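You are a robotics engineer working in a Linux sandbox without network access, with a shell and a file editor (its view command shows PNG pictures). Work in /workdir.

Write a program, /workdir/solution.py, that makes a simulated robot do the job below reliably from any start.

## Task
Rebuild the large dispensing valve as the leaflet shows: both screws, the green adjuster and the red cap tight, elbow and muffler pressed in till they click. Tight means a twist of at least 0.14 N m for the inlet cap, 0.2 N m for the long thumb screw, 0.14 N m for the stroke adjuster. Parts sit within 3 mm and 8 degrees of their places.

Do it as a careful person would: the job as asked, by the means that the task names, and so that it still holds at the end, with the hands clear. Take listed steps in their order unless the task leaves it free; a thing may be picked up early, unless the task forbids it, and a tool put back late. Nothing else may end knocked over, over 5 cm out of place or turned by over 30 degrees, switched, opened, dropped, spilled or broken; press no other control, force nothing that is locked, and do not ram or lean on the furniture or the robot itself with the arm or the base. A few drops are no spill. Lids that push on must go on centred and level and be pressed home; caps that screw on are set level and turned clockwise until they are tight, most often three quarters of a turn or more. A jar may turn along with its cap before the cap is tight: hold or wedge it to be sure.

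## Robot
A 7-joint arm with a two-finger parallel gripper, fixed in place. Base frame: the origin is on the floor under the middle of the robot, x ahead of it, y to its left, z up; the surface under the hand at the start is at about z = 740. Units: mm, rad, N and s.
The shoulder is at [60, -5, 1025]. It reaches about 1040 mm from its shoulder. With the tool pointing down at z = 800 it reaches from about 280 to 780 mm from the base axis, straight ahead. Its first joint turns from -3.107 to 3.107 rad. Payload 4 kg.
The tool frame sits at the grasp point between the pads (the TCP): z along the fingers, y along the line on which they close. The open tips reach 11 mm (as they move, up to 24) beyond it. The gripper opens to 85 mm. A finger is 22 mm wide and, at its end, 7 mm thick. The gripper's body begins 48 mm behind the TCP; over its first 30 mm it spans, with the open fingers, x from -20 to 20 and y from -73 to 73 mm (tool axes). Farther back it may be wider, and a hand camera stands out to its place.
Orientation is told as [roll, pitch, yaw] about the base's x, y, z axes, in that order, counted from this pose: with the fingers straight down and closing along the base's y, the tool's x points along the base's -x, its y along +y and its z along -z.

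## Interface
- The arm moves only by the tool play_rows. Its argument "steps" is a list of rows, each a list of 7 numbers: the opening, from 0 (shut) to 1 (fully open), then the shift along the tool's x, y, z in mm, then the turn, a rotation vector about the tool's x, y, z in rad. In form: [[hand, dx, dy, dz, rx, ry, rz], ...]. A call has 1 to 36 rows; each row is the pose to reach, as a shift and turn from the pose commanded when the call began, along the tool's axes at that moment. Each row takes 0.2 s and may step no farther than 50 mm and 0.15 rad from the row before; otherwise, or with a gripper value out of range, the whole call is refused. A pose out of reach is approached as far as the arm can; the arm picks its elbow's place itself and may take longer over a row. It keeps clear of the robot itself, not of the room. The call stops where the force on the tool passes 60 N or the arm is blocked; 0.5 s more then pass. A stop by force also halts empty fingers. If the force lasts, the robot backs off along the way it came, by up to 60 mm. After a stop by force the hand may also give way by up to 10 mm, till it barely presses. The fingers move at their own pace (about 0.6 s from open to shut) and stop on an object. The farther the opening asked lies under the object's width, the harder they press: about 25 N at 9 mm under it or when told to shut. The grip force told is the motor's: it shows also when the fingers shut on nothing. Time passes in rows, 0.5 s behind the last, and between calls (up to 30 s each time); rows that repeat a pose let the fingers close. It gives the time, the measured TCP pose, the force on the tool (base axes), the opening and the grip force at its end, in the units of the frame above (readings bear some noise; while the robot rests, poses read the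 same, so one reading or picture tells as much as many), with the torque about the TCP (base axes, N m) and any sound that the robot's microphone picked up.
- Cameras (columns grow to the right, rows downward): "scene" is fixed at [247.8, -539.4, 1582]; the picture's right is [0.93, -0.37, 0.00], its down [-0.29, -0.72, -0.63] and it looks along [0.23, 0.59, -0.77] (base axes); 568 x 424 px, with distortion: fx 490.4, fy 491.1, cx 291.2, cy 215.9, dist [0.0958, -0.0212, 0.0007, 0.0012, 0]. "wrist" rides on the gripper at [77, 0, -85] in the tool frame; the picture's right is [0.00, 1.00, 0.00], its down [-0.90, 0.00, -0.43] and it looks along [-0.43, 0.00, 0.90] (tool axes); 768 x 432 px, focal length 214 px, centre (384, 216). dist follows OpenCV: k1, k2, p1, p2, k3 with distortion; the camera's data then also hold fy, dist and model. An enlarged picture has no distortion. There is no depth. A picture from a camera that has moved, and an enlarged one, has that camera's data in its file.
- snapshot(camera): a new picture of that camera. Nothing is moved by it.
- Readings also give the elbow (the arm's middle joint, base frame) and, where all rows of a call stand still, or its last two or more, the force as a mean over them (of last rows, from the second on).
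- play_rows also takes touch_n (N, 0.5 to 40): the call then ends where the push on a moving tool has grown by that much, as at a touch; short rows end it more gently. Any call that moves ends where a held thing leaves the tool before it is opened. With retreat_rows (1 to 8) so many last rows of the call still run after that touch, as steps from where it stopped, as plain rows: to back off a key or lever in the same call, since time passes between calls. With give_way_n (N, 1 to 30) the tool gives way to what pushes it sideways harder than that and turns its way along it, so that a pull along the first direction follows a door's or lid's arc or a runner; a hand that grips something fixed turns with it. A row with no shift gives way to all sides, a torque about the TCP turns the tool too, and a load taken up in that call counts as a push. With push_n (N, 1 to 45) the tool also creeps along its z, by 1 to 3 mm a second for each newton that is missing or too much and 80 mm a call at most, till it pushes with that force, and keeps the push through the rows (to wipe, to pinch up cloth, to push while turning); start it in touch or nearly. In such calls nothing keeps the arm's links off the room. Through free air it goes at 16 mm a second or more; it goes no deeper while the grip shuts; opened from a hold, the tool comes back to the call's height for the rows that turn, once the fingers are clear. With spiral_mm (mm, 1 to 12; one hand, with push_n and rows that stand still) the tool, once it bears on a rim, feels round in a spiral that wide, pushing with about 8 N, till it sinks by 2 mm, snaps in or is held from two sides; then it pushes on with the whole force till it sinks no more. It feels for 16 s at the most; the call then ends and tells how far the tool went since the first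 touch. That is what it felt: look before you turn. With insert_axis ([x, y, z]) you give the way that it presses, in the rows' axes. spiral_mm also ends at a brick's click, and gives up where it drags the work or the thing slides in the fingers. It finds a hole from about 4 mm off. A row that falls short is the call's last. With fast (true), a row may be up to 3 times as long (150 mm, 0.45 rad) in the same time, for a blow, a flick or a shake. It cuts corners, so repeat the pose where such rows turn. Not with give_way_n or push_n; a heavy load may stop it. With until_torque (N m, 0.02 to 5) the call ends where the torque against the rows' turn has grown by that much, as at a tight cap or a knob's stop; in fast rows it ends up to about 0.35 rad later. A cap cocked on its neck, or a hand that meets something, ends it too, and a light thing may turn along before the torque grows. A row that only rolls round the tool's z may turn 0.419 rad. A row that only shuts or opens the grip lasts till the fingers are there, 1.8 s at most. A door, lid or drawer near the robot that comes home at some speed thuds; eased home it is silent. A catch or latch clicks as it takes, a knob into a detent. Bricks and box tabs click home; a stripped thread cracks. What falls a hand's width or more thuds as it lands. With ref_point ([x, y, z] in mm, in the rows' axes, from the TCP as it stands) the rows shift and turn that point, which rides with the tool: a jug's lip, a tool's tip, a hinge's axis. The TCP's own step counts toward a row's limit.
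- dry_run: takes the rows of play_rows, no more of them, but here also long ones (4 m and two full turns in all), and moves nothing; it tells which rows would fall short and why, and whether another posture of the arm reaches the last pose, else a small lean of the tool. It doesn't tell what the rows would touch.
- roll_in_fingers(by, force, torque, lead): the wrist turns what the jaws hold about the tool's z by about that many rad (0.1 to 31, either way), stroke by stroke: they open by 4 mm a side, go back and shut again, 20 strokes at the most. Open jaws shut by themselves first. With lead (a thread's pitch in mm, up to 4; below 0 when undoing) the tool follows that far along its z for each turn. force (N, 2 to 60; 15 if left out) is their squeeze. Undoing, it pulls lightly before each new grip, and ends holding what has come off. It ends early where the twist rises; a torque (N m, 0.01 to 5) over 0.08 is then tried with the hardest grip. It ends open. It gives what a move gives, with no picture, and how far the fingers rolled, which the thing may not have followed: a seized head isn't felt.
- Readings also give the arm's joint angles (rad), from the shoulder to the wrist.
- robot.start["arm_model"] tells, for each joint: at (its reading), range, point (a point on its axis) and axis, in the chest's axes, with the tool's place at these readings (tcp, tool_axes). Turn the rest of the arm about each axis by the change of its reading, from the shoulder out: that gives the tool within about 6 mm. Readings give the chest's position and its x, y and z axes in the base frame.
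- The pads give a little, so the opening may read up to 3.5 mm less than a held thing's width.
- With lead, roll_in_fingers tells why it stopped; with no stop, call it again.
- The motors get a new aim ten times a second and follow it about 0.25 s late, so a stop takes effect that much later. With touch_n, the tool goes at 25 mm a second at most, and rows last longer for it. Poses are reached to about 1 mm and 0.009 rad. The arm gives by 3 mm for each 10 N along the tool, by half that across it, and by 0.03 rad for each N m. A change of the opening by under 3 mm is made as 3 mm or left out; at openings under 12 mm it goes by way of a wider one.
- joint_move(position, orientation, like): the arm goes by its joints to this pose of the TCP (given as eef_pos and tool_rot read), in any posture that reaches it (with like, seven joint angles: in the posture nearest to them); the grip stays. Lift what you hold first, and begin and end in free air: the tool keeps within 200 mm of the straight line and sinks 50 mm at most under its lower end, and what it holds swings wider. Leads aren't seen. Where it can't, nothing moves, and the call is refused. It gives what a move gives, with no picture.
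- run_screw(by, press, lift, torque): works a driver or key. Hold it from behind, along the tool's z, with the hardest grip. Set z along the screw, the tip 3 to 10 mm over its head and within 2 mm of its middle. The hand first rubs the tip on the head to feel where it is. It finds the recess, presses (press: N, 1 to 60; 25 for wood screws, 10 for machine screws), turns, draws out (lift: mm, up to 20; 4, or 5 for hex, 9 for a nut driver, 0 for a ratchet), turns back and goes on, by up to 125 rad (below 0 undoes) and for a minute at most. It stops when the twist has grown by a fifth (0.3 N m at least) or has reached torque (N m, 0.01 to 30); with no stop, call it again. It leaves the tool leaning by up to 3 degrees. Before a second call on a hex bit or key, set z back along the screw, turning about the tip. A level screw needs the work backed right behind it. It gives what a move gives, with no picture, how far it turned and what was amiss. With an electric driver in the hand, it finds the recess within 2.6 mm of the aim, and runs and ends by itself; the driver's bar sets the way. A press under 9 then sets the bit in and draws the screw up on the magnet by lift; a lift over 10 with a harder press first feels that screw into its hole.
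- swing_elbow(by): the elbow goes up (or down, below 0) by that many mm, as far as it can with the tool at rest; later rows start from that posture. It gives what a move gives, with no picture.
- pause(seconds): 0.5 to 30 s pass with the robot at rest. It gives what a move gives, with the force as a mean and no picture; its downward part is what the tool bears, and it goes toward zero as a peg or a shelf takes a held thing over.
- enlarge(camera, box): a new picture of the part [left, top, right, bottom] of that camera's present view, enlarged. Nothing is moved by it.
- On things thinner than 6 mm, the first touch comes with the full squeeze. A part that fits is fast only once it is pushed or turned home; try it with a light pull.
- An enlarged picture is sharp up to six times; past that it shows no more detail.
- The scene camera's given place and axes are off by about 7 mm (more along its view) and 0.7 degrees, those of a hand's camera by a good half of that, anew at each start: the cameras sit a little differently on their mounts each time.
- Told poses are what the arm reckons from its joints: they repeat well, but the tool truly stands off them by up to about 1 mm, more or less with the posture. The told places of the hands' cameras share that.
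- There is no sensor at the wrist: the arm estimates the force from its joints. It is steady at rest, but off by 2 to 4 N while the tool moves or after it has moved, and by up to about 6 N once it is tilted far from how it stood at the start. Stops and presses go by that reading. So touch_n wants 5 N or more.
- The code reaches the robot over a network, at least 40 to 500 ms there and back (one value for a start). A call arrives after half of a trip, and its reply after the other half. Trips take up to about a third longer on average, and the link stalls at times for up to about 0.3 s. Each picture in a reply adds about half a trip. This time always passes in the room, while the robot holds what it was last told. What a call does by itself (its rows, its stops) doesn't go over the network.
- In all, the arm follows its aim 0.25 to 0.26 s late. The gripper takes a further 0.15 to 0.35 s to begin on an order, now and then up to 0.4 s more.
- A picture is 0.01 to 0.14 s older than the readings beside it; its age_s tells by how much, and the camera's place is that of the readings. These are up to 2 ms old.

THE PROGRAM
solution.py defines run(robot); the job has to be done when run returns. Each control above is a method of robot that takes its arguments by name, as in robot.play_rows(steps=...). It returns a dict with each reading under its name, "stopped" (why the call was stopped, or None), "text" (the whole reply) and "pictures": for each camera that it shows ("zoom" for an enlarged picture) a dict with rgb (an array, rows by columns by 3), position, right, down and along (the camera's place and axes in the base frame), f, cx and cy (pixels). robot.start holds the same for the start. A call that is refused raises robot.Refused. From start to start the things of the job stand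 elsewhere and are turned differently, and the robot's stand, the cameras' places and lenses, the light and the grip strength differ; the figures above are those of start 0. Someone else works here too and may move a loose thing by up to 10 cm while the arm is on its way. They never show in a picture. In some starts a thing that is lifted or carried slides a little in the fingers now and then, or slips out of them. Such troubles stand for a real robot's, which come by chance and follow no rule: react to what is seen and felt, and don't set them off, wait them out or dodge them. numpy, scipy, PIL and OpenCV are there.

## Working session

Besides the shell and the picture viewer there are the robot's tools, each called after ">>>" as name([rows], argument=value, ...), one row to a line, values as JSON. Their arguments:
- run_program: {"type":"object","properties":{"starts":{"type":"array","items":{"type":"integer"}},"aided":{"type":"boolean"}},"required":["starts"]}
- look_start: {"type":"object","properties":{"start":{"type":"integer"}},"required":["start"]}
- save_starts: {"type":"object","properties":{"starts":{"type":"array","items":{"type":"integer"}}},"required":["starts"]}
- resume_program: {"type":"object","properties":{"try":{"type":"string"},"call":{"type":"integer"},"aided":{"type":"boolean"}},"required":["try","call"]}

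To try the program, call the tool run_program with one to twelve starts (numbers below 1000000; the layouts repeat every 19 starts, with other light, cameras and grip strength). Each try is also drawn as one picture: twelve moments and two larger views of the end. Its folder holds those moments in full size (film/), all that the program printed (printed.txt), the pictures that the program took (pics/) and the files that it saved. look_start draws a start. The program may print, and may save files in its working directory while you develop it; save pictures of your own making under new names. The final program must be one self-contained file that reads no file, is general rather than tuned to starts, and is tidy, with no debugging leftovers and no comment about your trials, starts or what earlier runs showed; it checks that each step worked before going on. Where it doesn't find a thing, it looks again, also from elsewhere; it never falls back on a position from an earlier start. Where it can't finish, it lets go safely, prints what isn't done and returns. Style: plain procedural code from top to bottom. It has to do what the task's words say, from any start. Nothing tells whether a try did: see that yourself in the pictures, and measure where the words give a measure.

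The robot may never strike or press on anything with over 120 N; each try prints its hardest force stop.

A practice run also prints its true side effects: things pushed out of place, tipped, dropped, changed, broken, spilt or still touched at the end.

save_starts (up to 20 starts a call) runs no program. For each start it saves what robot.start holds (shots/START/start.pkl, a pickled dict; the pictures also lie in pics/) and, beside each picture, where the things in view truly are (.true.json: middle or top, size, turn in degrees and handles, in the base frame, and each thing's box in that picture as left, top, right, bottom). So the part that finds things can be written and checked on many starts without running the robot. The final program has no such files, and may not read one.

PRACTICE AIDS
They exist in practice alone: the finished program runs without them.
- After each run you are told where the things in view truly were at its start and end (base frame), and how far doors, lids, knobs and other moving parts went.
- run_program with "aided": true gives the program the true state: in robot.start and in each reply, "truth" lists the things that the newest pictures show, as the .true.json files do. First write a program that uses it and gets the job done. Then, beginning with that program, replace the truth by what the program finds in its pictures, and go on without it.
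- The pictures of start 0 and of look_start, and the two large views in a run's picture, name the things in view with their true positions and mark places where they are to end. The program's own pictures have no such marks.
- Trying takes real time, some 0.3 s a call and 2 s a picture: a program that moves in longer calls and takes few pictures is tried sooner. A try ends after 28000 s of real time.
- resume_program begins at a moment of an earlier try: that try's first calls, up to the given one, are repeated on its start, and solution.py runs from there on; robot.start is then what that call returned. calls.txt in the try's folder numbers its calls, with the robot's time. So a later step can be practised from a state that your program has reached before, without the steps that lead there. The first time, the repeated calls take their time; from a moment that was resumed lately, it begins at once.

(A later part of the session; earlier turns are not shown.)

```bash
cd /workdir && cat src/f_look.py; sed -n 1,260p src/g_find.py
```

```text
# ---------------------------------------------------------------- taking pictures

def look(points, margin=10.0):
    """A picture from the hand, enlarged to hold the points and a margin (in mm) round them."""
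    wide = SimpleNamespace(pose=tool_now() @ state.camera, f=state.focal, centre=state.frame / 2)
    pixels = project(wide, points)
    spans = np.ptp(pixels, axis=0) + 2 * margin * abs(pixels_per_mm(wide, np.mean(points, axis=0)))
    half = np.clip(max(spans / state.frame), 1 / 6, 1) * state.frame / 2
    middle = np.clip((pixels.min(axis=0) + pixels.max(axis=0)) / 2, half, state.frame - half)
    return enlarged(middle, half)


def told_camera(picture):
    """The camera's pose as a picture tells it, less the height by which it tops what the tool's readings imply."""
    axes = Rotation.from_matrix(np.transpose([picture["right"], picture["down"], picture["along"]])).as_matrix()
    return pose_of(picture["position"] - 1.1 * UP, axes)


def enlarged(middle, half):
    reply = state.robot.enlarge(camera="wrist", box=np.r_[middle - half, middle + half].tolist())
    picture = reply["pictures"]["zoom"]
    tool = told_camera(picture) @ np.linalg.inv(state.mount)
    return SimpleNamespace(rgb=picture["rgb"], f=picture["f"], centre=np.array([picture["cx"], picture["cy"]]) - 0.5,
                           tool=tool, pose=tool @ state.camera, fields={}, maps={},
                           truth=reply.get("truth"),
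                           covers=[(fingers(state.reply["gripper_width"]), tool)])


def viewpoint(target, yaw, slant, distance):
    """The tool's pose that shows a point from a distance, along a ray that slants from upright."""
    tool = tool_pose((0, 0, 0), yaw, 0.36 - slant)
    ray = tool[:3, :3] @ [-math.sin(0.36), 0, math.cos(0.36)]
    return pose_of(target - distance * ray - apply(tool, state.camera[:3, 3])) @ tool


def look_from(points, yaw, slant, distance, margin):
    """Takes the camera to a viewpoint, farther off where the hand lacks room, and gives a picture of the points."""
    middle, others = (points.min(axis=0) + points.max(axis=0)) / 2, obstacles()
    for farther in range(0, 400, 25):
        tool = viewpoint(middle, yaw, slant, distance)
        tool = within_reach(raised(tool, farther))
        if hand_room(tool, state.opening, others) > 15:
            break
    travel(tool)
    return look(points, margin)


def sighting(view, model, pose, covers=()):
    """A model's edge points (in its frame) with the pixels that show them, after a free fit to a picture."""
    for _ in range(2):
        pose, match = refine([view], model, pose, (4, 4, 6, 0.015, 0.015, 0.015), None, (4, 3, 2, 2), covers)
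    points, pixels, normals = seen_edges(view, model, pose, covers)
    offsets, clear = edge_offsets(view, pixels, normals, 2)
    weights = clear / (1 + (1.25 * offsets) ** 2) ** 2
    view.fields.clear()
    return SimpleNamespace(view=view, match=match, points=unapply(pose, points), normals=normals,
                           pixels=pixels + offsets[:, None] * normals,
                           weights=np.sqrt(weights / (weights.sum() + 1e-9)) / pixels_per_mm(view, pose[:3, 3]))


def misses_in(sight, pose):
    """How far a sighting's points miss their edges, with the model at a pose and the camera as it is now reckoned."""
    sight.view.pose = sight.view.tool @ state.camera
    return ((project(sight.view, apply(pose, sight.points)) - sight.pixels) * sight.normals).sum(axis=1) * sight.weights


def calibrate(valve, wides):
    """Finds the valve's place, and the camera's on the hand, from all round the valve and from the open fingers."""
    views, of_valve, of_pads, rough = [], [], [], valve.pose
    for quarters, slant, distance in ((1, 0.6, 300), (1, 0.1, 180), (2, 0.1, 330), (2, 0.55, 210), (3, 0.6, 300), (3, 0.1, 180)):
        view = look_from(hull_of(valve), quarters * PI / 2, slant, distance, 10)
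        ray = unit(rough[:3, 3] - view.pose[:3, 3])
        pose = search(view, valve.model, [pose_of(depth * ray) @ rough for depth in range(-15, 16, 3)], 18, view.covers)[0]
        of_valve.append(sighting(view, valve.model, pose, view.covers))
        views.append(view)

    def misfit(x):
        state.camera = state.mount @ pose_of(x[:3], spin(x[3:6]))
        valve.pose = turned_about(pose_of(x[6:9]) @ rough, rough[:3, 3], x[9])
        return np.concatenate([x / [4, 4, 8, 0.01, 0.01, 0.01, 20, 20, 0.2, 0.1]]
                              + [4.5 * misses_in(sight, valve.pose) for sight in of_valve if sight.match > 0.4]
                              + [5 * misses_in(sight, sight.view.tool) for sight in of_pads if sight.match > 0.4])

    def settle():
        misfit(optimize.least_squares(misfit, np.zeros(10), x_scale="jac").x)
        note("mount", np.linalg.inv(state.mount) @ state.camera, "valve", valve.pose, np.array([s.match for s in of_valve]), np.array([np.linalg.norm(misses_in(s, valve.pose)) for s in of_valve] + [np.linalg.norm(misses_in(s, s.view.tool)) for s in of_pads[:2]]))
        for view in views + wides:
            view.pose = view.tool @ state.camera

    settle()
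    of_valve = [sighting(view, valve.model, valve.pose, view.covers) for view in views]
    of_pads = [sighting(view, OPEN_PADS, view.tool) for view in wides]
    settle()
    for view in views: shot(view, "cal", (valve.model, valve.pose))
    return sum(sight.match > 0.4 for sight in of_valve) >= 4


def survey(shift):
    """Enlarged pictures that cover the table in reach, and a wide one from each of their places.

    A shift of 1 or -1 moves the pictures' borders and shows everything under another angle.
    """
    tiles, wides = [], []
    columns = [-310, 20, 350][::1 if state.aim[1, 3] < 0 else -1]
    for x in (310, 480, 650, 820):
        for y in columns:
            middle = np.array([x + 35 * shift, y + 45 * shift, TABLE])
            tool = viewpoint(middle, PI + 0.15 * shift, (690 - x) / 1100 + 0.25 * shift, 400)
            travel(within_reach(raised(tool, max(0.0, LOOKOUT - tool[2, 3]))))
            tiles.append(look(middle + CORNERS * [125, 225, 0], 0))
            wides.append(enlarged(state.frame / 2, state.frame / 2))
        columns.reverse()
    return tiles, wides


# ---------------------------------------------------------------- finding things

# Colours as ranges of log(red / green), log(blue / green) and log(green), each less that of the table's wood.
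COLOURS = {
    "wood": (-0.06, 0.07, -0.09, 0.09, -0.9, 0.3), "red": (0.17, 3, -0.1, 0.6, -3, 3),
    "orange": (0.11, 0.6, -2, -0.08, -3, 3), "yellow": (-0.2, 0.08, -3, -0.15, -0.1, 3),
    "brass": (-0.22, 0.16, -0.9, -0.07, -3, 3), "tan": (-0.14, 0.04, -0.25, 0.04, 0.06, 3),
    "green": (-3, -0.19, -1, 0.08, -3, 3), "blue": (-3, -0.17, 0.3, 3, -3, 3),
    "white": (-0.25, 0, 0.04, 0.36, -0.2, 3), "dark": (-0.3, 0.05, 0.02, 0.4, -5, -0.25),
    "slate": (-0.3, 0.07, -0.06, 0.4, -5, -0.15), "metal": (-0.26, 0.02, 0.0, 0.36, -5, 3),
    "cream": (-0.25, -0.08, -0.25, 0.1, 0.05, 3), "bleached wood": (-0.3, 0.07, -0.09, 0.085, -0.9, 0.7),
}
STAND_LEAN = 0.45
IN_GLARE = {"brass": "white", "slate": "white", "yellow": "cream"}


def tints(view):
    logs = np.log(cv2.GaussianBlur(view.rgb.astype(np.float32), (0, 0), 0.8) + 6)
    return np.dstack([logs[..., 0] - logs[..., 1], logs[..., 2] - logs[..., 1], logs[..., 1]])


def learn_wood(views):
    """The tint of the table: the commonest warm one in the pictures."""
    values = np.vstack([tints(view)[::6, ::6, :2].reshape(-1, 2) for view in views])
    values = values[values[:, 0] - values[:, 1] > 0.12]
    state.wood = np.median(values, axis=0)


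def colour_map(view, colour):
    """How well each pixel fits a colour, in per cent."""
    if "tints" not in view.maps:
        values = tints(view) - np.r_[state.wood, 0].astype(np.float32)
        small = values[::4, ::4]
        wooden = (np.hypot(small[..., 0], small[..., 1]) < 0.08).astype(np.float32) + 1e-6
        light = cv2.blur(small[..., 2] * wooden, (45, 45)) + 0.02 * np.average(small[..., 2], weights=wooden)
        values[..., 2] -= cv2.resize(light / (cv2.blur(wooden, (45, 45)) + 0.02), values.shape[1::-1])
        view.maps["tints"] = np.int16(1000 * values)
    if colour not in view.maps:
        low, high = np.float32(1000 * np.reshape(COLOURS[colour], (3, 2)).T)
        inside = np.minimum(view.maps["tints"] - low, high - view.maps["tints"]) / np.float32([0.6, 0.8, 1.4])
        view.maps[colour] = np.uint8(np.clip(50 + np.minimum.reduce(cv2.split(inside)), 0, 100))
        if colour in IN_GLARE:
            view.maps[colour] = np.maximum(view.maps[colour], np.uint8(0.4 * colour_map(view, IN_GLARE[colour])))
        if colour == "wood":
            view.maps[colour] = np.maximum(view.maps[colour], colour_map(view, "bleached wood") * (view.rgb[..., 0] > 245))
    return view.maps[colour]


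def mean_fit(view, colour, points):
    """The mean fit of a colour over points (last axis but one), leaving out those that the picture misses."""
    pixels = project(view, points)
    shown = in_frame(view, pixels, 0)
    return (sample(colour_map(view, colour), pixels) / 100 * shown).sum(axis=-1) / np.maximum(
        shown.sum(axis=-1), 0.7 * shown.shape[-1])


def colour_score(view, points, colours):
    """How well coloured points agree with the picture; a rare colour counts for more than its share."""
    kinds, counts = np.unique(colours, return_counts=True)
    fits = [mean_fit(view, colour, points[..., colours == colour, :]) for colour in kinds]
    return np.exp(np.average(np.log(np.array(fits) + 0.05), axis=0, weights=np.sqrt(counts)))


def explained(view, things, margin):
    """The pixels that the fingers and known things cover."""
    placed = view.covers + [(thing.model, thing.pose) for thing in things]
    return np.any([silhouette(view, model.solids, pose, margin) for model, pose in placed], axis=0)


def likeness(view, model, pose, covers):
    """How well a placed model agrees with a picture in its edges and in its colours."""
    _, pixels, normals = seen_edges(view, model, pose, covers)
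    skin = apply(pose, model.skin)
    shown = in_sight(model, model.skin, unapply(pose, view.pose[:3, 3])) & uncovered(view, skin, covers)
    if len(pixels) < 8 or shown.sum() < 8:
        return 0.0, 0.0
    blur = 1.0 if pixels_per_mm(view, pose[:3, 3]) < 3.5 else 2.0
    return (max(0.0, float(edge_scores(view, pixels, normals, np.zeros((1, 2)), blur)[0])),
            float(colour_score(view, skin[shown], model.colours[shown])))


def covers_round(view, thing):
    """The fingers and the other things that may hide a thing from the camera."""
    near = spatial.cKDTree(hull_of(thing)[::10, :2])
    return view.covers + [(other.model, other.pose) for name, other in state.things.items() if other is not thing
                          and name != state.held and near.query(hull_of(other)[::10, :2])[0].min() < 70]


def wood_round(view, thing, taken):
    """The share of wood just outside a thing's outline."""
    inner, outer = (silhouette(view, thing.model.solids, thing.pose, margin) for margin in (2.5, 5.5))
    return float(np.r_[colour_map(view, "wood")[outer & ~inner & ~taken] / 100, 0.5].mean())


def new_thing(kind, pose):
    return SimpleNamespace(kind=kind, model=MODELS[kind], pose=pose)


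def hull_of(thing):
    return apply(thing.pose, thing.model.hull)


def middle_of(thing):
    return apply(thing.pose, thing.model.hull.mean(axis=0))


def is_round(thing):
    """Whether a thing, as it stands, looks the same from all sides."""
    return abs(thing.pose[2, 2]) > 0.9 and all(solid.radii is not None and not solid.pose[:3, 3].any()
                                                for solid in thing.model.solids)


def is_racked(kind, pose):
    """Whether a loose part stands on its thin end, which it only does in a rack."""
    return kind in LONG_PARTS and pose[2, 2] > 0.9


def edges_near(view):
    """For each of twelve directions in a picture, how clear an edge that runs so lies within 3 mm of each pixel."""
    if "edges" not in view.maps:
        size = 2 * round(3 * view.f / (view.pose[2, 3] - TABLE)) + 1
        disc = cv2.getStructuringElement(cv2.MORPH_ELLIPSE, (size, size))
        view.maps["edges"] = np.array([np.int8(cv2.dilate(edge_field(view, 1.0).turns @ np.float32([cos, sin]), disc))
                                       for cos, sin, _ in -100 / FINE * circle(1, 0, PI / 6)[0]])
    return view.maps["edges"]


def stencil(thing):
    """Points on a resting thing's edges, round it, and on its skin (the one deepest in its main colour first)."""
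    eye, mix = unapply(thing.pose, 900 * UP), np.random.default_rng(0).permutation
    shown = in_sight(thing.model, thing.model.skin, eye)
    skin, colours = apply(thing.pose, thing.model.skin[shown]), thing.model.colours[shown]
    edges, along = outline(thing.model, eye)
    edges, along = apply(thing.pose, edges), along @ thing.pose[:3, :3].T
    level = mix(np.flatnonzero(np.abs(along[:, 2]) < 0.7))[:40]
    names, counts = np.unique(colours, return_counts=True)
    main = colours == names[counts.argmax()]
    depth = spatial.cKDTree(np.vstack([edges, skin[~main]])[:, :2]).query(skin[:, :2])[0]
    chosen = np.concatenate([[(depth * main).argmax()]] + [mix(np.flatnonzero(colours == name))[:16] for name in names])
    grid = grid_shifts(np.linalg.norm(edges[:, :2], axis=1).max() + 9, 2)
    fence = mix(grid[np.abs(spatial.cKDTree(hull_of(thing)[:, :2]).query(grid)[0] - 7) < 1])[:20]
    return SimpleNamespace(points=skin[chosen], colours=colours[chosen], edges=edges[level], along=along[level],
                           fence=np.c_[fence, np.full(len(fence), 10)], width=np.ptp(edges[:, :2], axis=0).min())


def edge_fit(view, places, edges, along):
    """The mean fit of a picture's edges to those of a stencil, at each of its places."""
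    middle = places.mean(axis=0)
    steps = project(view, middle + edges + along) - project(view, middle + edges)
    maps = edges_near(view)
    directions = np.round(np.arctan2(steps[:, 1], steps[:, 0]) / PI * len(maps)).astype(int) % len(maps)
    x, y, z = (np.float32(places[:, 0] - view.pose[:3, 3]) @ axis.astype(np.float32)[:, None] + np.float32(edges @ axis)
               for axis in view.pose[:3, :3].T)
    columns, rows = ((value / z * np.float32(view.f) + np.float32(centre + 0.5)).astype(np.int32)
                     for value, centre in zip((x, y), view.centre))
    shown = (columns > 0) & (columns < maps.shape[2]) & (rows > 0) & (rows < maps.shape[1])
    fits = maps.take((directions * maps.shape[1] + rows) * maps.shape[2] + columns, mode="clip")
    return (fits * shown).sum(axis=1) / np.maximum(shown.sum(axis=1), 0.75 * len(edges)) / 100


def rough_guesses(views, masks, kind, rest):
    """The likeliest poses of a resting thing in some pictures, by its colours and its edges."""
    marks, all_round, found = stencil(new_thing(kind, rest)), is_round(new_thing(kind, rest)), []
    for view, taken in zip(views, masks):
        scale = view.f / (view.pose[2, 3] - TABLE)
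        wood = cv2.blur(colour_map(view, "wood"), (15, 15)) > 85
        to_wood = cv2.distanceTransform(np.uint8(~wood), cv2.DIST_L2, 3) / scale - 10
        likely = ((colour_map(view, marks.colours[0]) > 25) | all_round) & ~taken & (to_wood < marks.width)
        stride = round(scale * np.clip(marks.width / 7, 2.5, 4))
        pixels = np.argwhere(likely[::stride, ::stride])[:, ::-1] * stride
        anchors = on_plane(view, pixels, TABLE + marks.points[0, 2])
        for yaw in [0] if all_round else np.arange(40) * PI / 20:
            turn = spin(yaw * UP)
            places = (anchors - turn @ marks.points[0])[:, None]
            if len(places):
                scores = np.maximum(edge_fit(view, places, marks.edges @ turn.T, marks.along @ turn.T), 0) ** 2
                best = np.argsort(-scores)[:300 if all_round else 60]
                scores = scores[best] * np.sqrt(colour_score(view, places[best] + marks.points @ turn.T, marks.colours)
                                                * mean_fit(view, "wood", places[best] + marks.fence @ turn.T))
                found += [(scores[k], view, taken, new_thing(kind, pose_of(places[best[k], 0], turn) @ rest))
                          for k in np.argsort(-scores)[:10]]
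    return found


def fit_resting(view, thing, reach, sway, covers):
    """A resting thing's pose, fitted to a picture from a place and turn that are off by up to reach and sway."""
    turns = [0] if is_round(thing) else np.linspace(-sway, sway, 5)
    pose = search(view, thing.model, [turned_about(thing.pose, middle_of(thing), turn) for turn in turns], reach, covers)[0]
    return refine([view], thing.model, pose, (3, 3, 1e-3, 1e-5, 1e-5, 0.1 if len(turns) > 1 else 1e-5),
                  reaches=(4, 3, 2, 2), covers=covers)[0]


def is_doubted(thing):
    """Whether a close look or the fingers have found nothing of its kind where a thing seems to be."""
    return any(kind == thing.kind and np.linalg.norm(place - middle_of(thing)) < 10 for kind, place in state.doubted)


def credit(view, thing, covers):
    """What a sighting is worth: less if little of the thing is in view, if it is upside down or if it is doubted."""
    points = hull_of(thing)[::5]
    shown = np.mean(in_frame(view, project(view, points)) & uncovered(view, points, covers))
    return min(1.0, shown / 0.7) * (0.8 if thing.pose[2, 2] < -0.9 else 1.0) * (0.5 if is_doubted(thing) else 1.0)


def sightings(views, masks, kind, rests, count=8):
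    """Fitted guesses at where a thing is, each with a score from 0 to 1."""
    chosen = []
    for score, view, taken, thing in sorted((guess for rest in rests for guess in rough_guesses(views, masks, kind, rest)),
                                            key=lambda guess: -guess[0]):
        if len(chosen) < count and score > 0.1 and not any(
                seen is view and np.linalg.norm(middle_of(other) - middle_of(thing)) < 15
                and apart(other.pose, thing.pose)[1] < 0.5 for seen, _, other in chosen):
            chosen.append((view, taken, thing))
    for view, taken, thing in chosen:
        thing.pose = fit_resting(view, thing, 7, 0.16, view.covers)
        thing.score = (math.prod(likeness(view, thing.model, thing.pose, view.covers))
                       * wood_round(view, thing, taken) * credit(view, thing, view.covers))
    return sorted((thing for _, _, thing in chosen), key=lambda thing: -thing.score)


def is_free(thing, others):
    """Whether a thing, and the patch of table under it, keep out of the others."""
    points = hull_of(thing)[::9]
    points = np.array([points, points * [1, 1, 0] + (TABLE + 3) * UP])
    gaps = [np.min([gap_to(solid, unapply(other.pose, points)) for solid in other.model.solids], axis=(0, 1))
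            for other in others]
    return all(np.mean(gap < 3) < 0.25 for gap in gaps)


def is_on_table(place, border):
    """Whether a place lies on the table's top, at least about a border's width (up to 50 mm) from its edge."""
    return np.linalg.norm(state.table_top - place[:2], axis=1).min(initial=np.inf) < 60 - border


def is_in_open(thing):
    """Whether a thing lies where the table was bare."""
    return is_on_table(middle_of(thing), 0) and room_round(thing.model.solids, thing.pose, state.clutter) > 1


def is_likely(thing, least):
    """Whether a sighting on the table scores at least that much or, where the table was bare, a little."""
    return thing.score > (0.12 if is_in_open(thing) else least) and is_free(thing, state.things.values())


def identify(views, wanted, least):
    """Gives each wanted name (with its kind's ways to rest) the best likely sighting that no better one lays claim to."""
    masks = [explained(view, state.things.values(), 1) for view in views]
    found = [(name, thing) for name, rests in wanted.items() if name not in state.things
             for thing in sightings(views, masks, kind_of(name), rests)]
    for name, thing in sorted(found, key=lambda pair: -pair[1].score):
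        if name not in state.things and is_likely(thing, least):
            state.things[name] = thing


def kind_of(name):
    return "screw" if name.endswith("screw") else name
```

```bash
cd /workdir && sed -n 261,490p src/g_find.py
```

```text
def screws_in_rack():
    """The screws that stand in the tall rack's holes; they also show where just the rack is."""
    rack, found = state.things["tall rack"], []
    view = look_from(apply(rack.pose, CORNERS * [80, 15, 60] + 60 * UP), PI, 0.45, 270, 15)
    for mouth in rack.model.holes:
        in_hole = pose_of((mouth.at[0], 0, 4))
        thing = new_thing("screw", rack.pose @ in_hole)
        thing.pose = fit_resting(view, thing, 16, 0, view.covers)
        rack_pose = thing.pose @ np.linalg.inv(in_hole)
        thing.score = math.prod(likeness(view, thing.model, thing.pose, view.covers + [(rack.model, rack_pose)]))
        note("screw in rack", thing.score, thing.pose[:3, 3] - rack.pose[:3, 3])
        if thing.score > 0.15:
            found.append(thing)
            rack.pose = rack_pose
    shot(view, "rack", *[(thing.model, thing.pose) for thing in found], (rack.model, rack.pose))
    return found


def map_room(views):
    """Maps the table's top and the clutter on it: points through which neither wood nor a known thing shows.

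    What is tall there is a leaflet's stand, which leans back.
    """
    ticks = np.arange(200, 1050, 5.0), np.arange(-650, 650, 5.0), TABLE + np.r_[0:41:8, 60:281:20]
    grid = np.stack(np.meshgrid(*map(np.float32, ticks), indexing="ij"), -1)
    blocked, strange = np.ones(grid.shape[:3], bool), np.zeros(grid.shape[:3], bool)
    steepest = np.zeros(grid.shape[:3], np.float32)
    for view in views:
        wood = cv2.medianBlur(np.uint8(colour_map(view, "wood") > 50), 3)
        unknown, open_view = np.uint8(~explained(view, state.things.values(), 5)), ~explained(view, [], 5)
        depths = [cv2.distanceTransform(mask, cv2.DIST_L2, 3) for mask in (wood, unknown)]
        for level in range(grid.shape[2]):
            cells = np.nonzero(blocked[..., level]) + (level,)
            pixels = project(view, grid[cells])
            size = 4 * view.f / np.maximum(unapply(view.pose, grid[cells])[:, 2], 1)
            clear, foreign = (lookup(depth, pixels) > size for depth in depths)
            steep = unit(view.pose[:3, 3] - grid[cells])[:, 2] * lookup(open_view, pixels)
            strange[cells] = np.where(steep > steepest[cells], foreign, strange[cells])
            steepest[cells] = np.maximum(steep, steepest[cells])
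            blocked[cells] = ~clear
    patches = ndimage.label(ndimage.binary_opening(~blocked[..., 0], iterations=3))[0]
    table_top = np.zeros(blocked.shape[:2], np.uint8)
    cells = np.argwhere(patches == np.bincount(patches[patches > 0]).argmax())
    cv2.fillConvexPoly(table_top, cv2.convexHull(cells[:, ::-1].astype(np.int32)), 1)
    solid = blocked & strange & ndimage.binary_erosion(table_top, iterations=5)[..., None]
    tall = ndimage.binary_opening(np.logical_and.accumulate(solid[..., 5:], axis=2)[..., 1:], np.ones((4, 4, 1)))
    for level, z in enumerate(ticks[2][6:]):
        tall[..., level] &= ndimage.shift(solid[..., 5], (round(STAND_LEAN * (z - TABLE) / 5), 0), order=0)
    state.clutter = np.vstack([cells[mask & ~ndimage.binary_erosion(mask)] for cells, mask in
                               ((grid[:, :, 1:6], solid[..., 1:6]), (grid[::2, ::2, 6:], tall[::2, ::2]))])
    state.table_top = grid[::3, ::3, 0, :2][ndimage.binary_erosion(table_top, iterations=12)[::3, ::3]]


def take_stock(shift):
    """Finds the valve, the racks, all parts that are still loose and the clutter; gives the survey's pictures."""
    tiles, wides = survey(shift)
    if "valve" not in state.things:
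        learn_wood(tiles)
        identify(tiles, {"valve": RESTS["valve"]}, 0.1)
        map_room(tiles + wides)
        if "valve" not in state.things or not calibrate(state.things["valve"], wides):
            state.things = {}
            return tiles
        for view in tiles + wides:
            view.pose = view.tool @ state.camera
    for k, (a, b) in enumerate(zip(tiles, wides) if shift == 0 else ()): dump(a, "t%02d" % k), dump(b, "w%02d" % k)
    loose = [name for name in SOCKETS if name not in state.done]
    state.things = {name: thing for name, thing in state.things.items() if name not in loose}
    for names in (["tall rack", "low rack", "cover", "cylinder", "plate"], [name for name in loose if name in MODELS]):
        identify(tiles, {name: RESTS[name][:2 if name == "elbow" else 1] for name in names}, 0.15)
    if "tall rack" in state.things:
        state.things.update(zip([name for name in loose if kind_of(name) == "screw"], screws_in_rack()))
    identify(tiles, {name: RESTS[kind_of(name)] for name in loose}, 0.3)
    map_room(tiles + wides)
    note("stock", {name: round(thing.score, 2) for name, thing in state.things.items() if thing.score < 0.3}, "missing", [name for name in loose if name not in state.things])
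    return tiles


def best_of(fits):
    return max(fits, key=lambda fit: fit.score)


def fit_leaning(view, thing, covers):
    """A thing's pose in a picture where it leans on something, with its lowest point still on its floor."""
    floor, middle = lowest(thing.model.solids, thing.pose), middle_of(thing)
    ray, frame = middle - view.pose[:3, 3], pose_of(middle)

    def grounded(pose):
        return pose_of(ray / ray[2] * (floor - lowest(thing.model.solids, pose))) @ pose

    leans = np.vstack([circle(angle, 0, 0.15)[0] for angle in (0.17, 0.33)])
    pose = search(view, thing.model, [grounded(moved_by(thing.pose, np.r_[0, 0, 0, lean], frame)) for lean in leans], 8, covers)[0]
    for reaches in ((7, 5, 4), (4, 3, 2)):
        pose = grounded(refine([view], thing.model, pose, (3, 3, 1, 0.1, 0.1, 0.1), frame, reaches, covers)[0])
    return pose


def refit(view, thing):
    """Fits a resting thing to a close picture, near where it is thought to be; tells whether it is there.

    It is taken to be end for end, to rest another way up or to lean only where that fits clearly better.
    """
    covers, kind = covers_round(view, thing), thing.kind

    def rated(pose, weight):
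        edges, colours = likeness(view, thing.model, pose, covers)
        return SimpleNamespace(pose=pose, score=edges * math.sqrt(colours) * weight * (0.9 if pose[2, 2] < -0.9 else 1.0))

    fits = [rated(fit_resting(view, thing, 12, 0.12, covers), 1.0)]
    if kind not in WAYS_UP:
        flipped = new_thing(kind, thing.pose @ RESTS[kind][-1])
        fits.append(rated(fit_resting(view, flipped, 12, 0.12, covers), 1.0 if is_round(thing) else 0.9))
    if best_of(fits).score < 0.4 and not is_racked(kind, thing.pose):
        taken = explained(view, [other for other in state.things.values() if other is not thing], 1)
        fits += [rated(other.pose, 0.8) for other in sightings([view], [taken], kind, RESTS[kind], 5)
                 if np.linalg.norm(middle_of(other) - middle_of(thing)) < 25]
        fits.append(rated(fit_resting(view, new_thing(kind, best_of(fits).pose), 9, 0.07, covers), 0.8))
        if 0.12 < best_of(fits).score < 0.4:
            pose = fit_leaning(view, new_thing(kind, best_of(fits).pose), covers)
            if abs(slope_of(pose) - slope_of(best_of(fits).pose)) > 0.07:
                fits.append(rated(pose, 0.7))
    score, pose = best_of(fits).score, best_of(fits).pose
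    shot(view, "refit " + thing.kind, (thing.model, pose))
    note("refit", thing.kind, np.array([fit.score for fit in fits]), "moved", pose[:3, 3] - thing.pose[:3, 3], "up", pose[2, 2])
    true_note(view, thing, pose)
    if score > 0.17:
        thing.pose = pose
    else:
        state.doubted.append((thing.kind, middle_of(thing)))
    return score > 0.17


def confirm(name, guesses):
    """Takes for a part the first of some guesses that a close look bears out; tells whether there was one."""
    for thing in guesses:
        if refit(look_from(hull_of(thing), bearing(thing.pose[:3, 3]) + PI, 0.3, 220, 25), thing):
            state.things[name] = thing
            note("found again", name, thing.pose, thing.score)
            return True
    return False


def on_table(views, kind):
    """The likely sightings of a thing on the table, but for those that have been doubted meanwhile."""
    masks = [explained(view, state.things.values(), 1) for view in views]
    likely = [thing for thing in sightings(views, masks, kind, RESTS[kind]) if is_likely(thing, 0.22)]
    note("on table", kind, [(np.round(middle_of(thing)).tolist(), round(thing.score, 2)) for thing in likely])
    return (thing for thing in likely[:4] if not is_doubted(thing) or thing.score > 0.2)


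def gap_from(things, points):
    return np.min([gap_to(solid, unapply(thing.pose, points)) for thing in things for solid in thing.model.solids], axis=0)


def perched_guesses(views, kind, built):
    """The likeliest poses of a thing that rests on one of the open level tops of what is built so far."""
    tops = [apply(thing.pose, skin_of(solid, 2.5)) for thing in built for solid in thing.model.solids if solid.radii is None]
    tops = np.vstack([top[top[:, 2] > top[:, 2].max() - 0.3] for top in tops])
    places, found = tops[np.minimum(gap_from(built, tops + 8 * UP), gap_from(built, tops + 30 * UP)) > 5][:, None], []
    for rest in RESTS[kind]:
        marks = stencil(new_thing(kind, rest))
        for turn in [np.eye(3)] if is_round(new_thing(kind, rest)) else spin(np.arange(32)[:, None] * PI / 16 * UP):
            scores = np.mean([np.maximum(edge_fit(view, places, marks.edges @ turn.T, marks.along @ turn.T), 0) ** 2
                              * colour_score(view, places + marks.points @ turn.T, marks.colours) for view in views], axis=0)
            found += [(scores[k], new_thing(kind, pose_of(places[k, 0], turn) @ rest)) for k in np.argsort(-scores)[:40]]
    chosen = []
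    for _, thing in sorted(found, key=lambda guess: -guess[0]):
        if len(chosen) < 12 and not any(np.linalg.norm(middle_of(other) - middle_of(thing)) < 6
                                        and apart(other.pose, thing.pose)[1] < 0.5 for other in chosen):
            if gap_from(built, hull_of(thing)[::5]).min() > -3.5:
                chosen.append(thing)
    return chosen


def perched(views, kind, built):
    """The likely sightings of a thing on top of what is built so far, where it may also lean."""
    covers = [(thing.model, thing.pose) for thing in built]
    found = perched_guesses(views, kind, built)
    for thing in found:
        fits = []
        for spread in ((3, 3, 1e-3, 1e-5, 1e-5, 0.2), (3, 3, 3, 0.2, 0.2, 0.2)):
            thing.pose = refine(views, thing.model, thing.pose, spread, pose_of(middle_of(thing)), (7, 5, 4, 3, 2), covers)[0]
            scores = sorted(math.prod(likeness(view, thing.model, thing.pose, view.covers + covers))
                            * credit(view, thing, view.covers + covers) for view in views)
            fits.append((np.mean(scores[-2:]) * (0.8 if fits else 1.0), thing.pose))
        thing.score, thing.pose = max(fits, key=lambda fit: fit[0])
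    note("perched", kind, [(np.round(middle_of(thing) - built[0].pose[:3, 3]).tolist(), round(thing.pose[2, 2], 2), round(thing.score, 2)) for thing in sorted(found, key=lambda thing: -thing.score)[:4]])
    return sorted((thing for thing in found if thing.score > 0.28), key=lambda thing: -thing.score)[:2]


def look_on_valve(name):
    """Looks for a part on the valve, from four sides; tells whether it was found."""
    built = [state.things[other] for other in ["valve"] + state.done]
    points = np.vstack([hull_of(thing) for thing in built])
    views = [look_from(points, eighths * PI / 4, 0.45, 280, 15) for eighths in (1, 3, 5, 7)]
    for view in views: shot(view, "valve " + name)
    return confirm(name, perched(views, kind_of(name), built))


def look_round(name, place):
    """Looks for a part on the table round a place, from three sides; tells whether it was found."""
    area = np.r_[place[:2], TABLE] + CORNERS * [130, 130, 0]
    for yaw, slant in ((PI, 0.2), (PI / 2, 0.35), (3 * PI / 2, 0.35)):
        view = look_from(area, bearing(place) + yaw, slant, 330, 0)
        shot(view, "look for " + name)
        if confirm(name, on_table([view], kind_of(name))):
            return True
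    return False


def look_for(name):
    """Finds a part again: where it last rested, round there or where it strayed to, on the valve, all over the table."""
    thing = state.things.pop(name, None)
    if thing:
        place, state.strayed_to = middle_of(thing) if state.strayed_to is None else state.strayed_to, None
        stayed = np.linalg.norm((place - middle_of(thing))[:2]) < 25 and not is_doubted(thing)
        if confirm(name, [thing] * bool(stayed)) or look_round(name, place) or look_on_valve(name):
            return True
    for shift in (1, -1):
        tiles = take_stock(shift)
        if confirm(name, [state.things.pop(name)] if name in state.things else []) or confirm(name, on_table(tiles, kind_of(name))):
            return True
    return False
```

```bash
cd /workdir && cat src/h_plan.py
```

```text
# ---------------------------------------------------------------- planning grasps

X, Y = np.eye(3)[:2]


def hold_at(width, height, x=0.0, across=None, squeeze=10.0, aside=0.0):
    """Where the pads take a part, along which axis they close (None: any way across z), and how far off their middle."""
    return SimpleNamespace(width=width, point=np.array([x, 0, height]), across=across, squeeze=squeeze, aside=aside)


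# A part goes into its socket by its first hold; the others serve to get it out of a tight spot.
HOLDS = {
    "strainer": [hold_at(14.3, 25), hold_at(14.2, 12)], "cap": [hold_at(28, 19)], "seat": [hold_at(21, 16)],
    "lantern ring": [hold_at(21, 13.5)], "packing": [hold_at(21, 10)], "buffer ring": [hold_at(28, 12, squeeze=3)],
    "spring": [hold_at(19.7, 20)], "cup": [hold_at(25.2, 9)],
    "plate": [hold_at(44, 9, x, Y) for x in (0, -28, 28)] + [hold_at(84, 7, across=X)],
    "cylinder": [hold_at(44, 30, x, Y) for x in (0, -26, 26)] + [hold_at(44, 42, across=Y), hold_at(84, 38, across=X)],
    "cover": [hold_at(44, 12, x, Y) for x in (-18, 15, 30)] + [hold_at(44, 8, -55, Y)],
    "piston": [hold_at(14, 84.5), hold_at(29.2, 62.5), hold_at(5.9, 42)],
    "screw": [hold_at(24.8, 112.5), hold_at(5.9, 78)], "adjuster": [hold_at(28.2, 45), hold_at(14.1, 22)],
    "elbow": [hold_at(25.4, 30, 6.2, X), hold_at(13, 13, across=X), hold_at(37, 18.5, across=UP), hold_at(6, 2)],
    "muffler": [hold_at(17.1, 35), hold_at(17.7, 15), *(hold_at(47, 23.5, across=UP, aside=by) for by in (0, 6, -6))],
}
for kind, length in (("strainer", 28), ("cap", 30), ("seat", 18), ("lantern ring", 15), ("packing", 12),
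                     ("buffer ring", 12), ("spring", 26), ("cup", 11), ("adjuster", 52)):
    HOLDS[kind] += [hold_at(length, length / 2, across=UP, squeeze=4, aside=by) for by in (0, 6, -6)]
SEATED_TURNS = {"plate": (0, PI), "cylinder": (0, PI), "cover": (0,), "elbow": (0,)}
SWINGING = ("plate", "cylinder", "cover", "piston", "adjuster", "elbow", "muffler")
TILTS = (0, 0.2, -0.2, 0.35, -0.35, 0.5, -0.5, 0.65, -0.65, 0.8, -0.8, 0.92, -0.92)
PAD_DEPTH = 6.0


def home_of(name):
    """A thing's pose once the valve is finished."""
    return home_of(SOCKETS[name].host) @ SOCKETS[name].pose if name in SOCKETS else state.things[name].pose


def foreseen(name):
    """The obstacles that there will be when a part's turn comes."""
    before = list(SOCKETS)[:list(SOCKETS).index(name)]
    return np.vstack([obstacles(name, *before)]
                     + [apply(home_of(other), MODELS[kind_of(other)].hull[::2]) for other in before])


def around(points, place):
    return points[np.linalg.norm(points[:, :2] - place[:2], axis=1) < 400]


def failures(tool):
    """How often the hand has failed at about this pose."""
    return sum(distance < 20 and angle < 0.4 for distance, angle in (apart(tool, other) for other in state.failed))


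def tips_height(tool, width):
    return lowest(fingers(width).solids, tool)


def grasp_at(thing, hold, yaw, tilt):
    """The tool's pose that takes a thing at a hold, nearer to the pads' lowest corner where the floor under it is in the way."""
    tool = tool_pose((0, 0, 0), yaw, tilt)
    tool[:3, 3] = apply(thing.pose, hold.point) + apply(tool, [hold.aside, 0, PAD_DEPTH - tip_reach(hold.width)])
    from_corner = tool[:3, :3] @ [np.clip(30 * tilt, -8, 8), 0, -PAD_DEPTH]
    lift = max(0.0, lowest(thing.model.solids, thing.pose) + 2 - tips_height(tool, hold.width))
    return pose_of(from_corner / from_corner[2] * lift) @ tool


def closing_yaws(thing, hold):
    """The yaws at which the fingers can close on a hold."""
    if hold.across is None and abs(thing.pose[2, 2]) > 0.9:
        return PI / 2 + np.arange(20) * PI / 10
    across = np.cross(thing.pose[:3, 2], UP) if hold.across is None else thing.pose[:3, :3] @ hold.across
    return heading(across) + np.array([-PI / 2, PI / 2]) if abs(across[2]) < 0.45 else []


def squared(grip, hold):
    """A thing's pose in the hand once the pads have centred it and turned it square to them."""
    axis, point = grip[:3, :3] @ (UP if hold.across is None else hold.across), apply(grip, hold.point)
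    turn = np.cross(axis, unit(axis * (1 - Y if hold.across is None else Y)))
    return pose_of(-point * Y) @ moved_by(grip, np.r_[0, 0, 0, turn], pose_of(point))


def open_width(hold, tool, points):
    """The widest handy opening for a grasp, and the room that it leaves."""
    for spare in (24, 16, 10, 7):
        width = min(hold.width + spare, FULLY_OPEN)
        room = min(hand_room(raised(tool, rise), width, points) for rise in (0, 25, 55))
        if room > min(5, spare / 4):
            break
    return width, room


def grasps(thing, holds, points):
    """The ways to take a thing, each with a cost for leaning and for lack of room, the cheapest first."""
    points, found = around(points, thing.pose[:3, 3]), []
    for rank, hold in enumerate(holds):
        yaws = closing_yaws(thing, hold)
        for yaw in yaws:
            for tilt in TILTS:
                tool = grasp_at(thing, hold, yaw, tilt)
                if not reachable(tool) or not reachable(raised(tool, 55)):
                    continue
                grip = squared(np.linalg.inv(tool) @ thing.pose, hold)
                own = apply(tool @ grip, thing.model.hull)
                if hand_room(tool, hold.width + 2, own) <= 0 or room_round(fingers(hold.width - 4).solids, tool, own) > -0.9:
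                    continue
                opening, room = open_width(hold, tool, points)
                if room > 1:
                    cost = (abs(tilt) + 3 / room + 2 / (opening - hold.width) + 0.08 * abs(roll_of(tool) - PI) + 0.2 * rank
                            + 2 * apart(tool @ grip, thing.pose)[1] + failures(tool))
                    found.append(SimpleNamespace(hold=hold, tool=tool, grip=grip, opening=opening, cost=cost))
                    if len(yaws) > 2 and thing.pose[2, 2] > 0.999:
                        break
    return sorted(found, key=lambda grasp: grasp.cost)


def release_pose(hold, grip, goal, mouth):
    """The tool's pose that brings a held thing to its goal, or as near as the fingers may come to the mouth."""
    tool = goal @ np.linalg.inv(grip)
    return raised(tool, max(0.0, mouth + 2.5 - tips_height(tool, hold.width)))


def plan_insertion(kind, options, place, points, turns):
    """The cheapest pair of a grasp and a pose of the hand that puts a thing into a socket, or None."""
    host, plans = home_of(place.host), []
    goal, points = host @ place.pose, around(points, host[:3, 3])
    for grasp in options:
        tool = goal @ np.linalg.inv(grasp.grip)
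        if abs(tilt_of(tool)) > (1.0 if kind in LONG_PARTS else 0.05) or abs(tool[2, 1]) > 0.1:
            continue
        for turn in turns or PI / 2 + np.arange(8) * PI / 4 - yaw_of(tool):
            spot = turned_about(goal, goal[:3, 3], turn)
            low = release_pose(grasp.hold, grasp.grip, spot, host[2, 3] + place.mouth)
            high = raised(spot, place.rise) @ np.linalg.inv(grasp.grip)
            if reachable(low) and reachable(high):
                cost = grasp.cost + 1.2 * abs(tilt_of(low)) + 0.2 * abs(wrap(yaw_of(low) - PI / 2)) + failures(low)
                plans.append(SimpleNamespace(grasp=grasp, cost=cost, low=low, high=high, place=place,
                                             spot=np.linalg.inv(host) @ spot))
    for plan in sorted(plans, key=lambda plan: plan.cost):
        if min(hand_room(tool, plan.grasp.hold.width + 8, points) for tool in (plan.low, plan.high)) > 1.5:
            return plan
    return None


def plan_next(thing, place, points):
    """A plan that takes a thing into its socket or, failing that, stands a lying elbow in a rack."""
    options = grasps(thing, HOLDS[thing.kind][:1], points)
    plan = plan_insertion(thing.kind, options, place, points, SEATED_TURNS.get(thing.kind))
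    if plan is None and thing.kind == "elbow" and thing.pose[2, 2] < 0.9:
        stands = [socket("tall rack", x, 31, 44) for x in (-62, 0, 62)] + [socket("low rack", 0, 6, 19)]
        plans = [plan_insertion("elbow", options, stand, points, None) for stand in stands if stand.host in state.things]
        plans = [plan for plan in plans if plan and reachable(tool_pose(plan.high[:3, 3] + 60 * UP, PI))]
        plan = min(plans, key=lambda plan: plan.cost, default=None)
    return plan


def free_spots(points, near):
    """Roomy places on the table that are easy to reach, the best first."""
    grid = state.table_top
    radius = np.linalg.norm(grid - SHOULDER[:2], axis=1)
    room = np.minimum(spatial.cKDTree(points[:, :2]).query(grid)[0], 110)
    worth = room - 0.15 * np.abs(radius - 480) - 0.03 * np.linalg.norm(grid - near[:2], axis=1)
    spots = []
    for index in np.argsort(-worth):
        if len(spots) < 24 and room[index] > 35 and all(np.linalg.norm(grid[index] - spot) > 55 for spot in spots):
            spots.append(grid[index])
    return spots


def leaning(model, rest, grip):
    """A thing's pose on the edge of its foot, so that the hand leans less and the thing still settles into its rest."""
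    low, points = rest @ np.linalg.inv(grip), apply(rest, model.hull)
    way, middle, foot = unit(low[:3, 2] * [1, 1, 0]), points.mean(axis=0), points[points[:, 2] < 0.3]
    edge = foot[(foot @ way).argmax()]
    angle = min(0.4 * math.atan2((edge - middle) @ way, middle[2]), PI - slope_of(low))
    return moved_by(rest, np.r_[0, 0, 0, angle * np.cross(UP, way)], pose_of(edge))


def set_downs(thing, options, rests, spots):
    """The ways to bring a thing from one of some grasps into one of some rests on a spot, the cheapest first."""
    grips, plans = {}, []
    for grasp in options:
        axes = grasp.grip[:3, 2] if grasp.hold.across is None else grasp.grip[:3, :3].ravel()
        grips.setdefault((id(grasp.hold), *np.round(axes, 2)), grasp)
    for grasp in grips.values():
        sides = [0] if grasp.hold.across is not None else np.array([-PI / 2, PI / 2]) - heading(grasp.grip[1, :3])
        for rest in (rest @ pose_of(axes=spin(side * UP)) for rest in rests for side in sides):
            release = leaning(thing.model, rest, grasp.grip) if rest[2, 2] > thing.pose[2, 2] + 0.3 else rest
            tool = release @ np.linalg.inv(grasp.grip)
            if abs(tool[2, 1]) > 0.3 or abs(tilt_of(tool)) > 0.95 or lowest(HAND_BODY, tool) < 6:
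                continue
            for rank, spot in enumerate(spots):
                for roll in np.arange(2, 15) * PI / 8:
                    there = pose_of(np.r_[spot, TABLE], spin((bearing(spot) + roll - yaw_of(tool)) * UP))
                    plans.append(SimpleNamespace(grasp=grasp, low=there @ tool, release=there @ release, goal=there @ rest,
                                                 place=None, rank=rank,
                                                 cost=grasp.cost + abs(tilt_of(tool)) + 0.1 * (abs(roll - PI) + rank)))
    return sorted(plans, key=lambda plan: plan.cost)


def has_room(thing, plan, points):
    """Whether the hand and the thing fit where a plan sets it down."""
    return (reachable(plan.low) and hand_room(plan.low, plan.grasp.hold.width + 8, points) > 5
            and room_round(thing.model.solids, plan.goal, points) > 10)


def plan_turn(thing, points):
    """A plan that brings a fallen thing a quarter of a turn nearer to standing upright, or None."""
    rests = [rest for rest in RESTS[thing.kind] if 0.3 < rest[2, 2] - thing.pose[2, 2] < 1.4]
    if not rests:
        return None
    plans = set_downs(thing, grasps(thing, HOLDS[thing.kind], points), rests, free_spots(points, thing.pose[:3, 3]))
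    return next((plan for plan in plans if has_room(thing, plan, points)), None)


def plan_onward(thing, place, points):
    return plan_next(thing, place, points) or plan_turn(thing, points)


def plan_rest(name, points, least_move=0):
    """A plan that sets a part down elsewhere on the table, so that it can go on from there; or None."""
    thing, later, tried = state.things[name], foreseen(name), []
    rests = [rest for rest in RESTS[thing.kind] if abs(rest[2, 2] - thing.pose[2, 2]) < 0.45]
    spots = [spot for spot in free_spots(np.vstack([points, later]), thing.pose[:3, 3])
             if np.linalg.norm(spot - middle_of(thing)[:2]) >= least_move][:10]
    for plan in set_downs(thing, grasps(thing, HOLDS[thing.kind], points), rests, spots):
        if len(tried) < 40 and not any(plan.rank == other.rank and (is_round(thing) or apart(plan.goal, other.goal)[1] < 0.7)
                                       for other in tried) and has_room(thing, plan, points):
            tried.append(plan)
            if plan_onward(new_thing(thing.kind, plan.goal), SOCKETS[name], later):
                return plan
    return None


def plan_for(name, points):
    return plan_onward(state.things[name], SOCKETS[name], points) or plan_rest(name, points)


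def plan_close(name):
    """A plan for a tight spot, which counts on the clutter being mapped a little wider than it is."""
    away = unit((state.clutter - middle_of(state.things[name])) * [1, 1, 0])
    return plan_for(name, np.vstack([state.clutter + 6 * away, obstacles(name)[len(state.clutter):]]))


def slides(thing, points):
    """The level shifts by which a thing can slide over the table, the one that frees it best first."""
    nearest = spatial.cKDTree(points[:, :2])

    def room(shift):
        return room_round(thing.model.solids, pose_of(shift) @ thing.pose, points)

    def worth(shift):
        return nearest.query((hull_of(thing)[::10] + shift)[:, :2])[0].mean() - 0.2 * np.linalg.norm(shift)

    return sorted((shift for length in (45, 100) for shift in circle(length, 0, length * PI / 12)[0]
                   if is_on_table(middle_of(thing) + shift, 45)
                   and min(room(share * shift) for share in np.linspace(0, 1, 9)) > min(room(0 * shift), 2) - 1),
                  key=worth, reverse=True)


def pushing_poses(thing, shift):
    """Poses of the shut hand, just behind a thing's stoutest piece, from which to push it along a level shift."""
    own, piece = hull_of(thing)[::2], max(thing.model.solids, key=lambda solid: solid.half.prod())
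    middle, floor, top = apply(thing.pose @ piece.pose, piece.middle), own[:, 2].min(), own[:, 2].max()
    for tilt, yaw, aside, height in itertools.product((0, 0.35, -0.35, 0.65, -0.65), heading(shift) + np.arange(4) * PI / 2,
                                                      (0, 8, -8), (floor + 3, max(floor + 8.5, top - 6))):
        tool = tool_pose(middle, yaw, tilt) @ pose_of([aside, 0, -tip_reach(0)])
        tool = raised(tool, height - tips_height(tool, 0))
        if room_round(fingers(0).solids[::4], tool, own) < -1.5:
            while room_round(fingers(0).solids, tool, own) < 3:
                tool = pose_of(-4 * unit(shift)) @ tool
            yield tool


def plan_push(name):
    """The hand's poses (over, behind and after) for a push that gets a hemmed-in part into the open, or None."""
    thing = state.things[name]
    points = around(obstacles(name), thing.pose[:3, 3])
    for shift in slides(thing, points):
        for tool in pushing_poses(thing, shift):
            over, after = raised(tool, 20) @ pose_of(-40 * UP), pose_of(shift) @ tool
            if not failures(tool) and all(hand_room(step, 0, points) > 1.5 and reachable(step)
                                          for step in [tool] + straight(tool, after, 12) + straight(tool, over, 12)):
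                return over, tool, after
    return None
```

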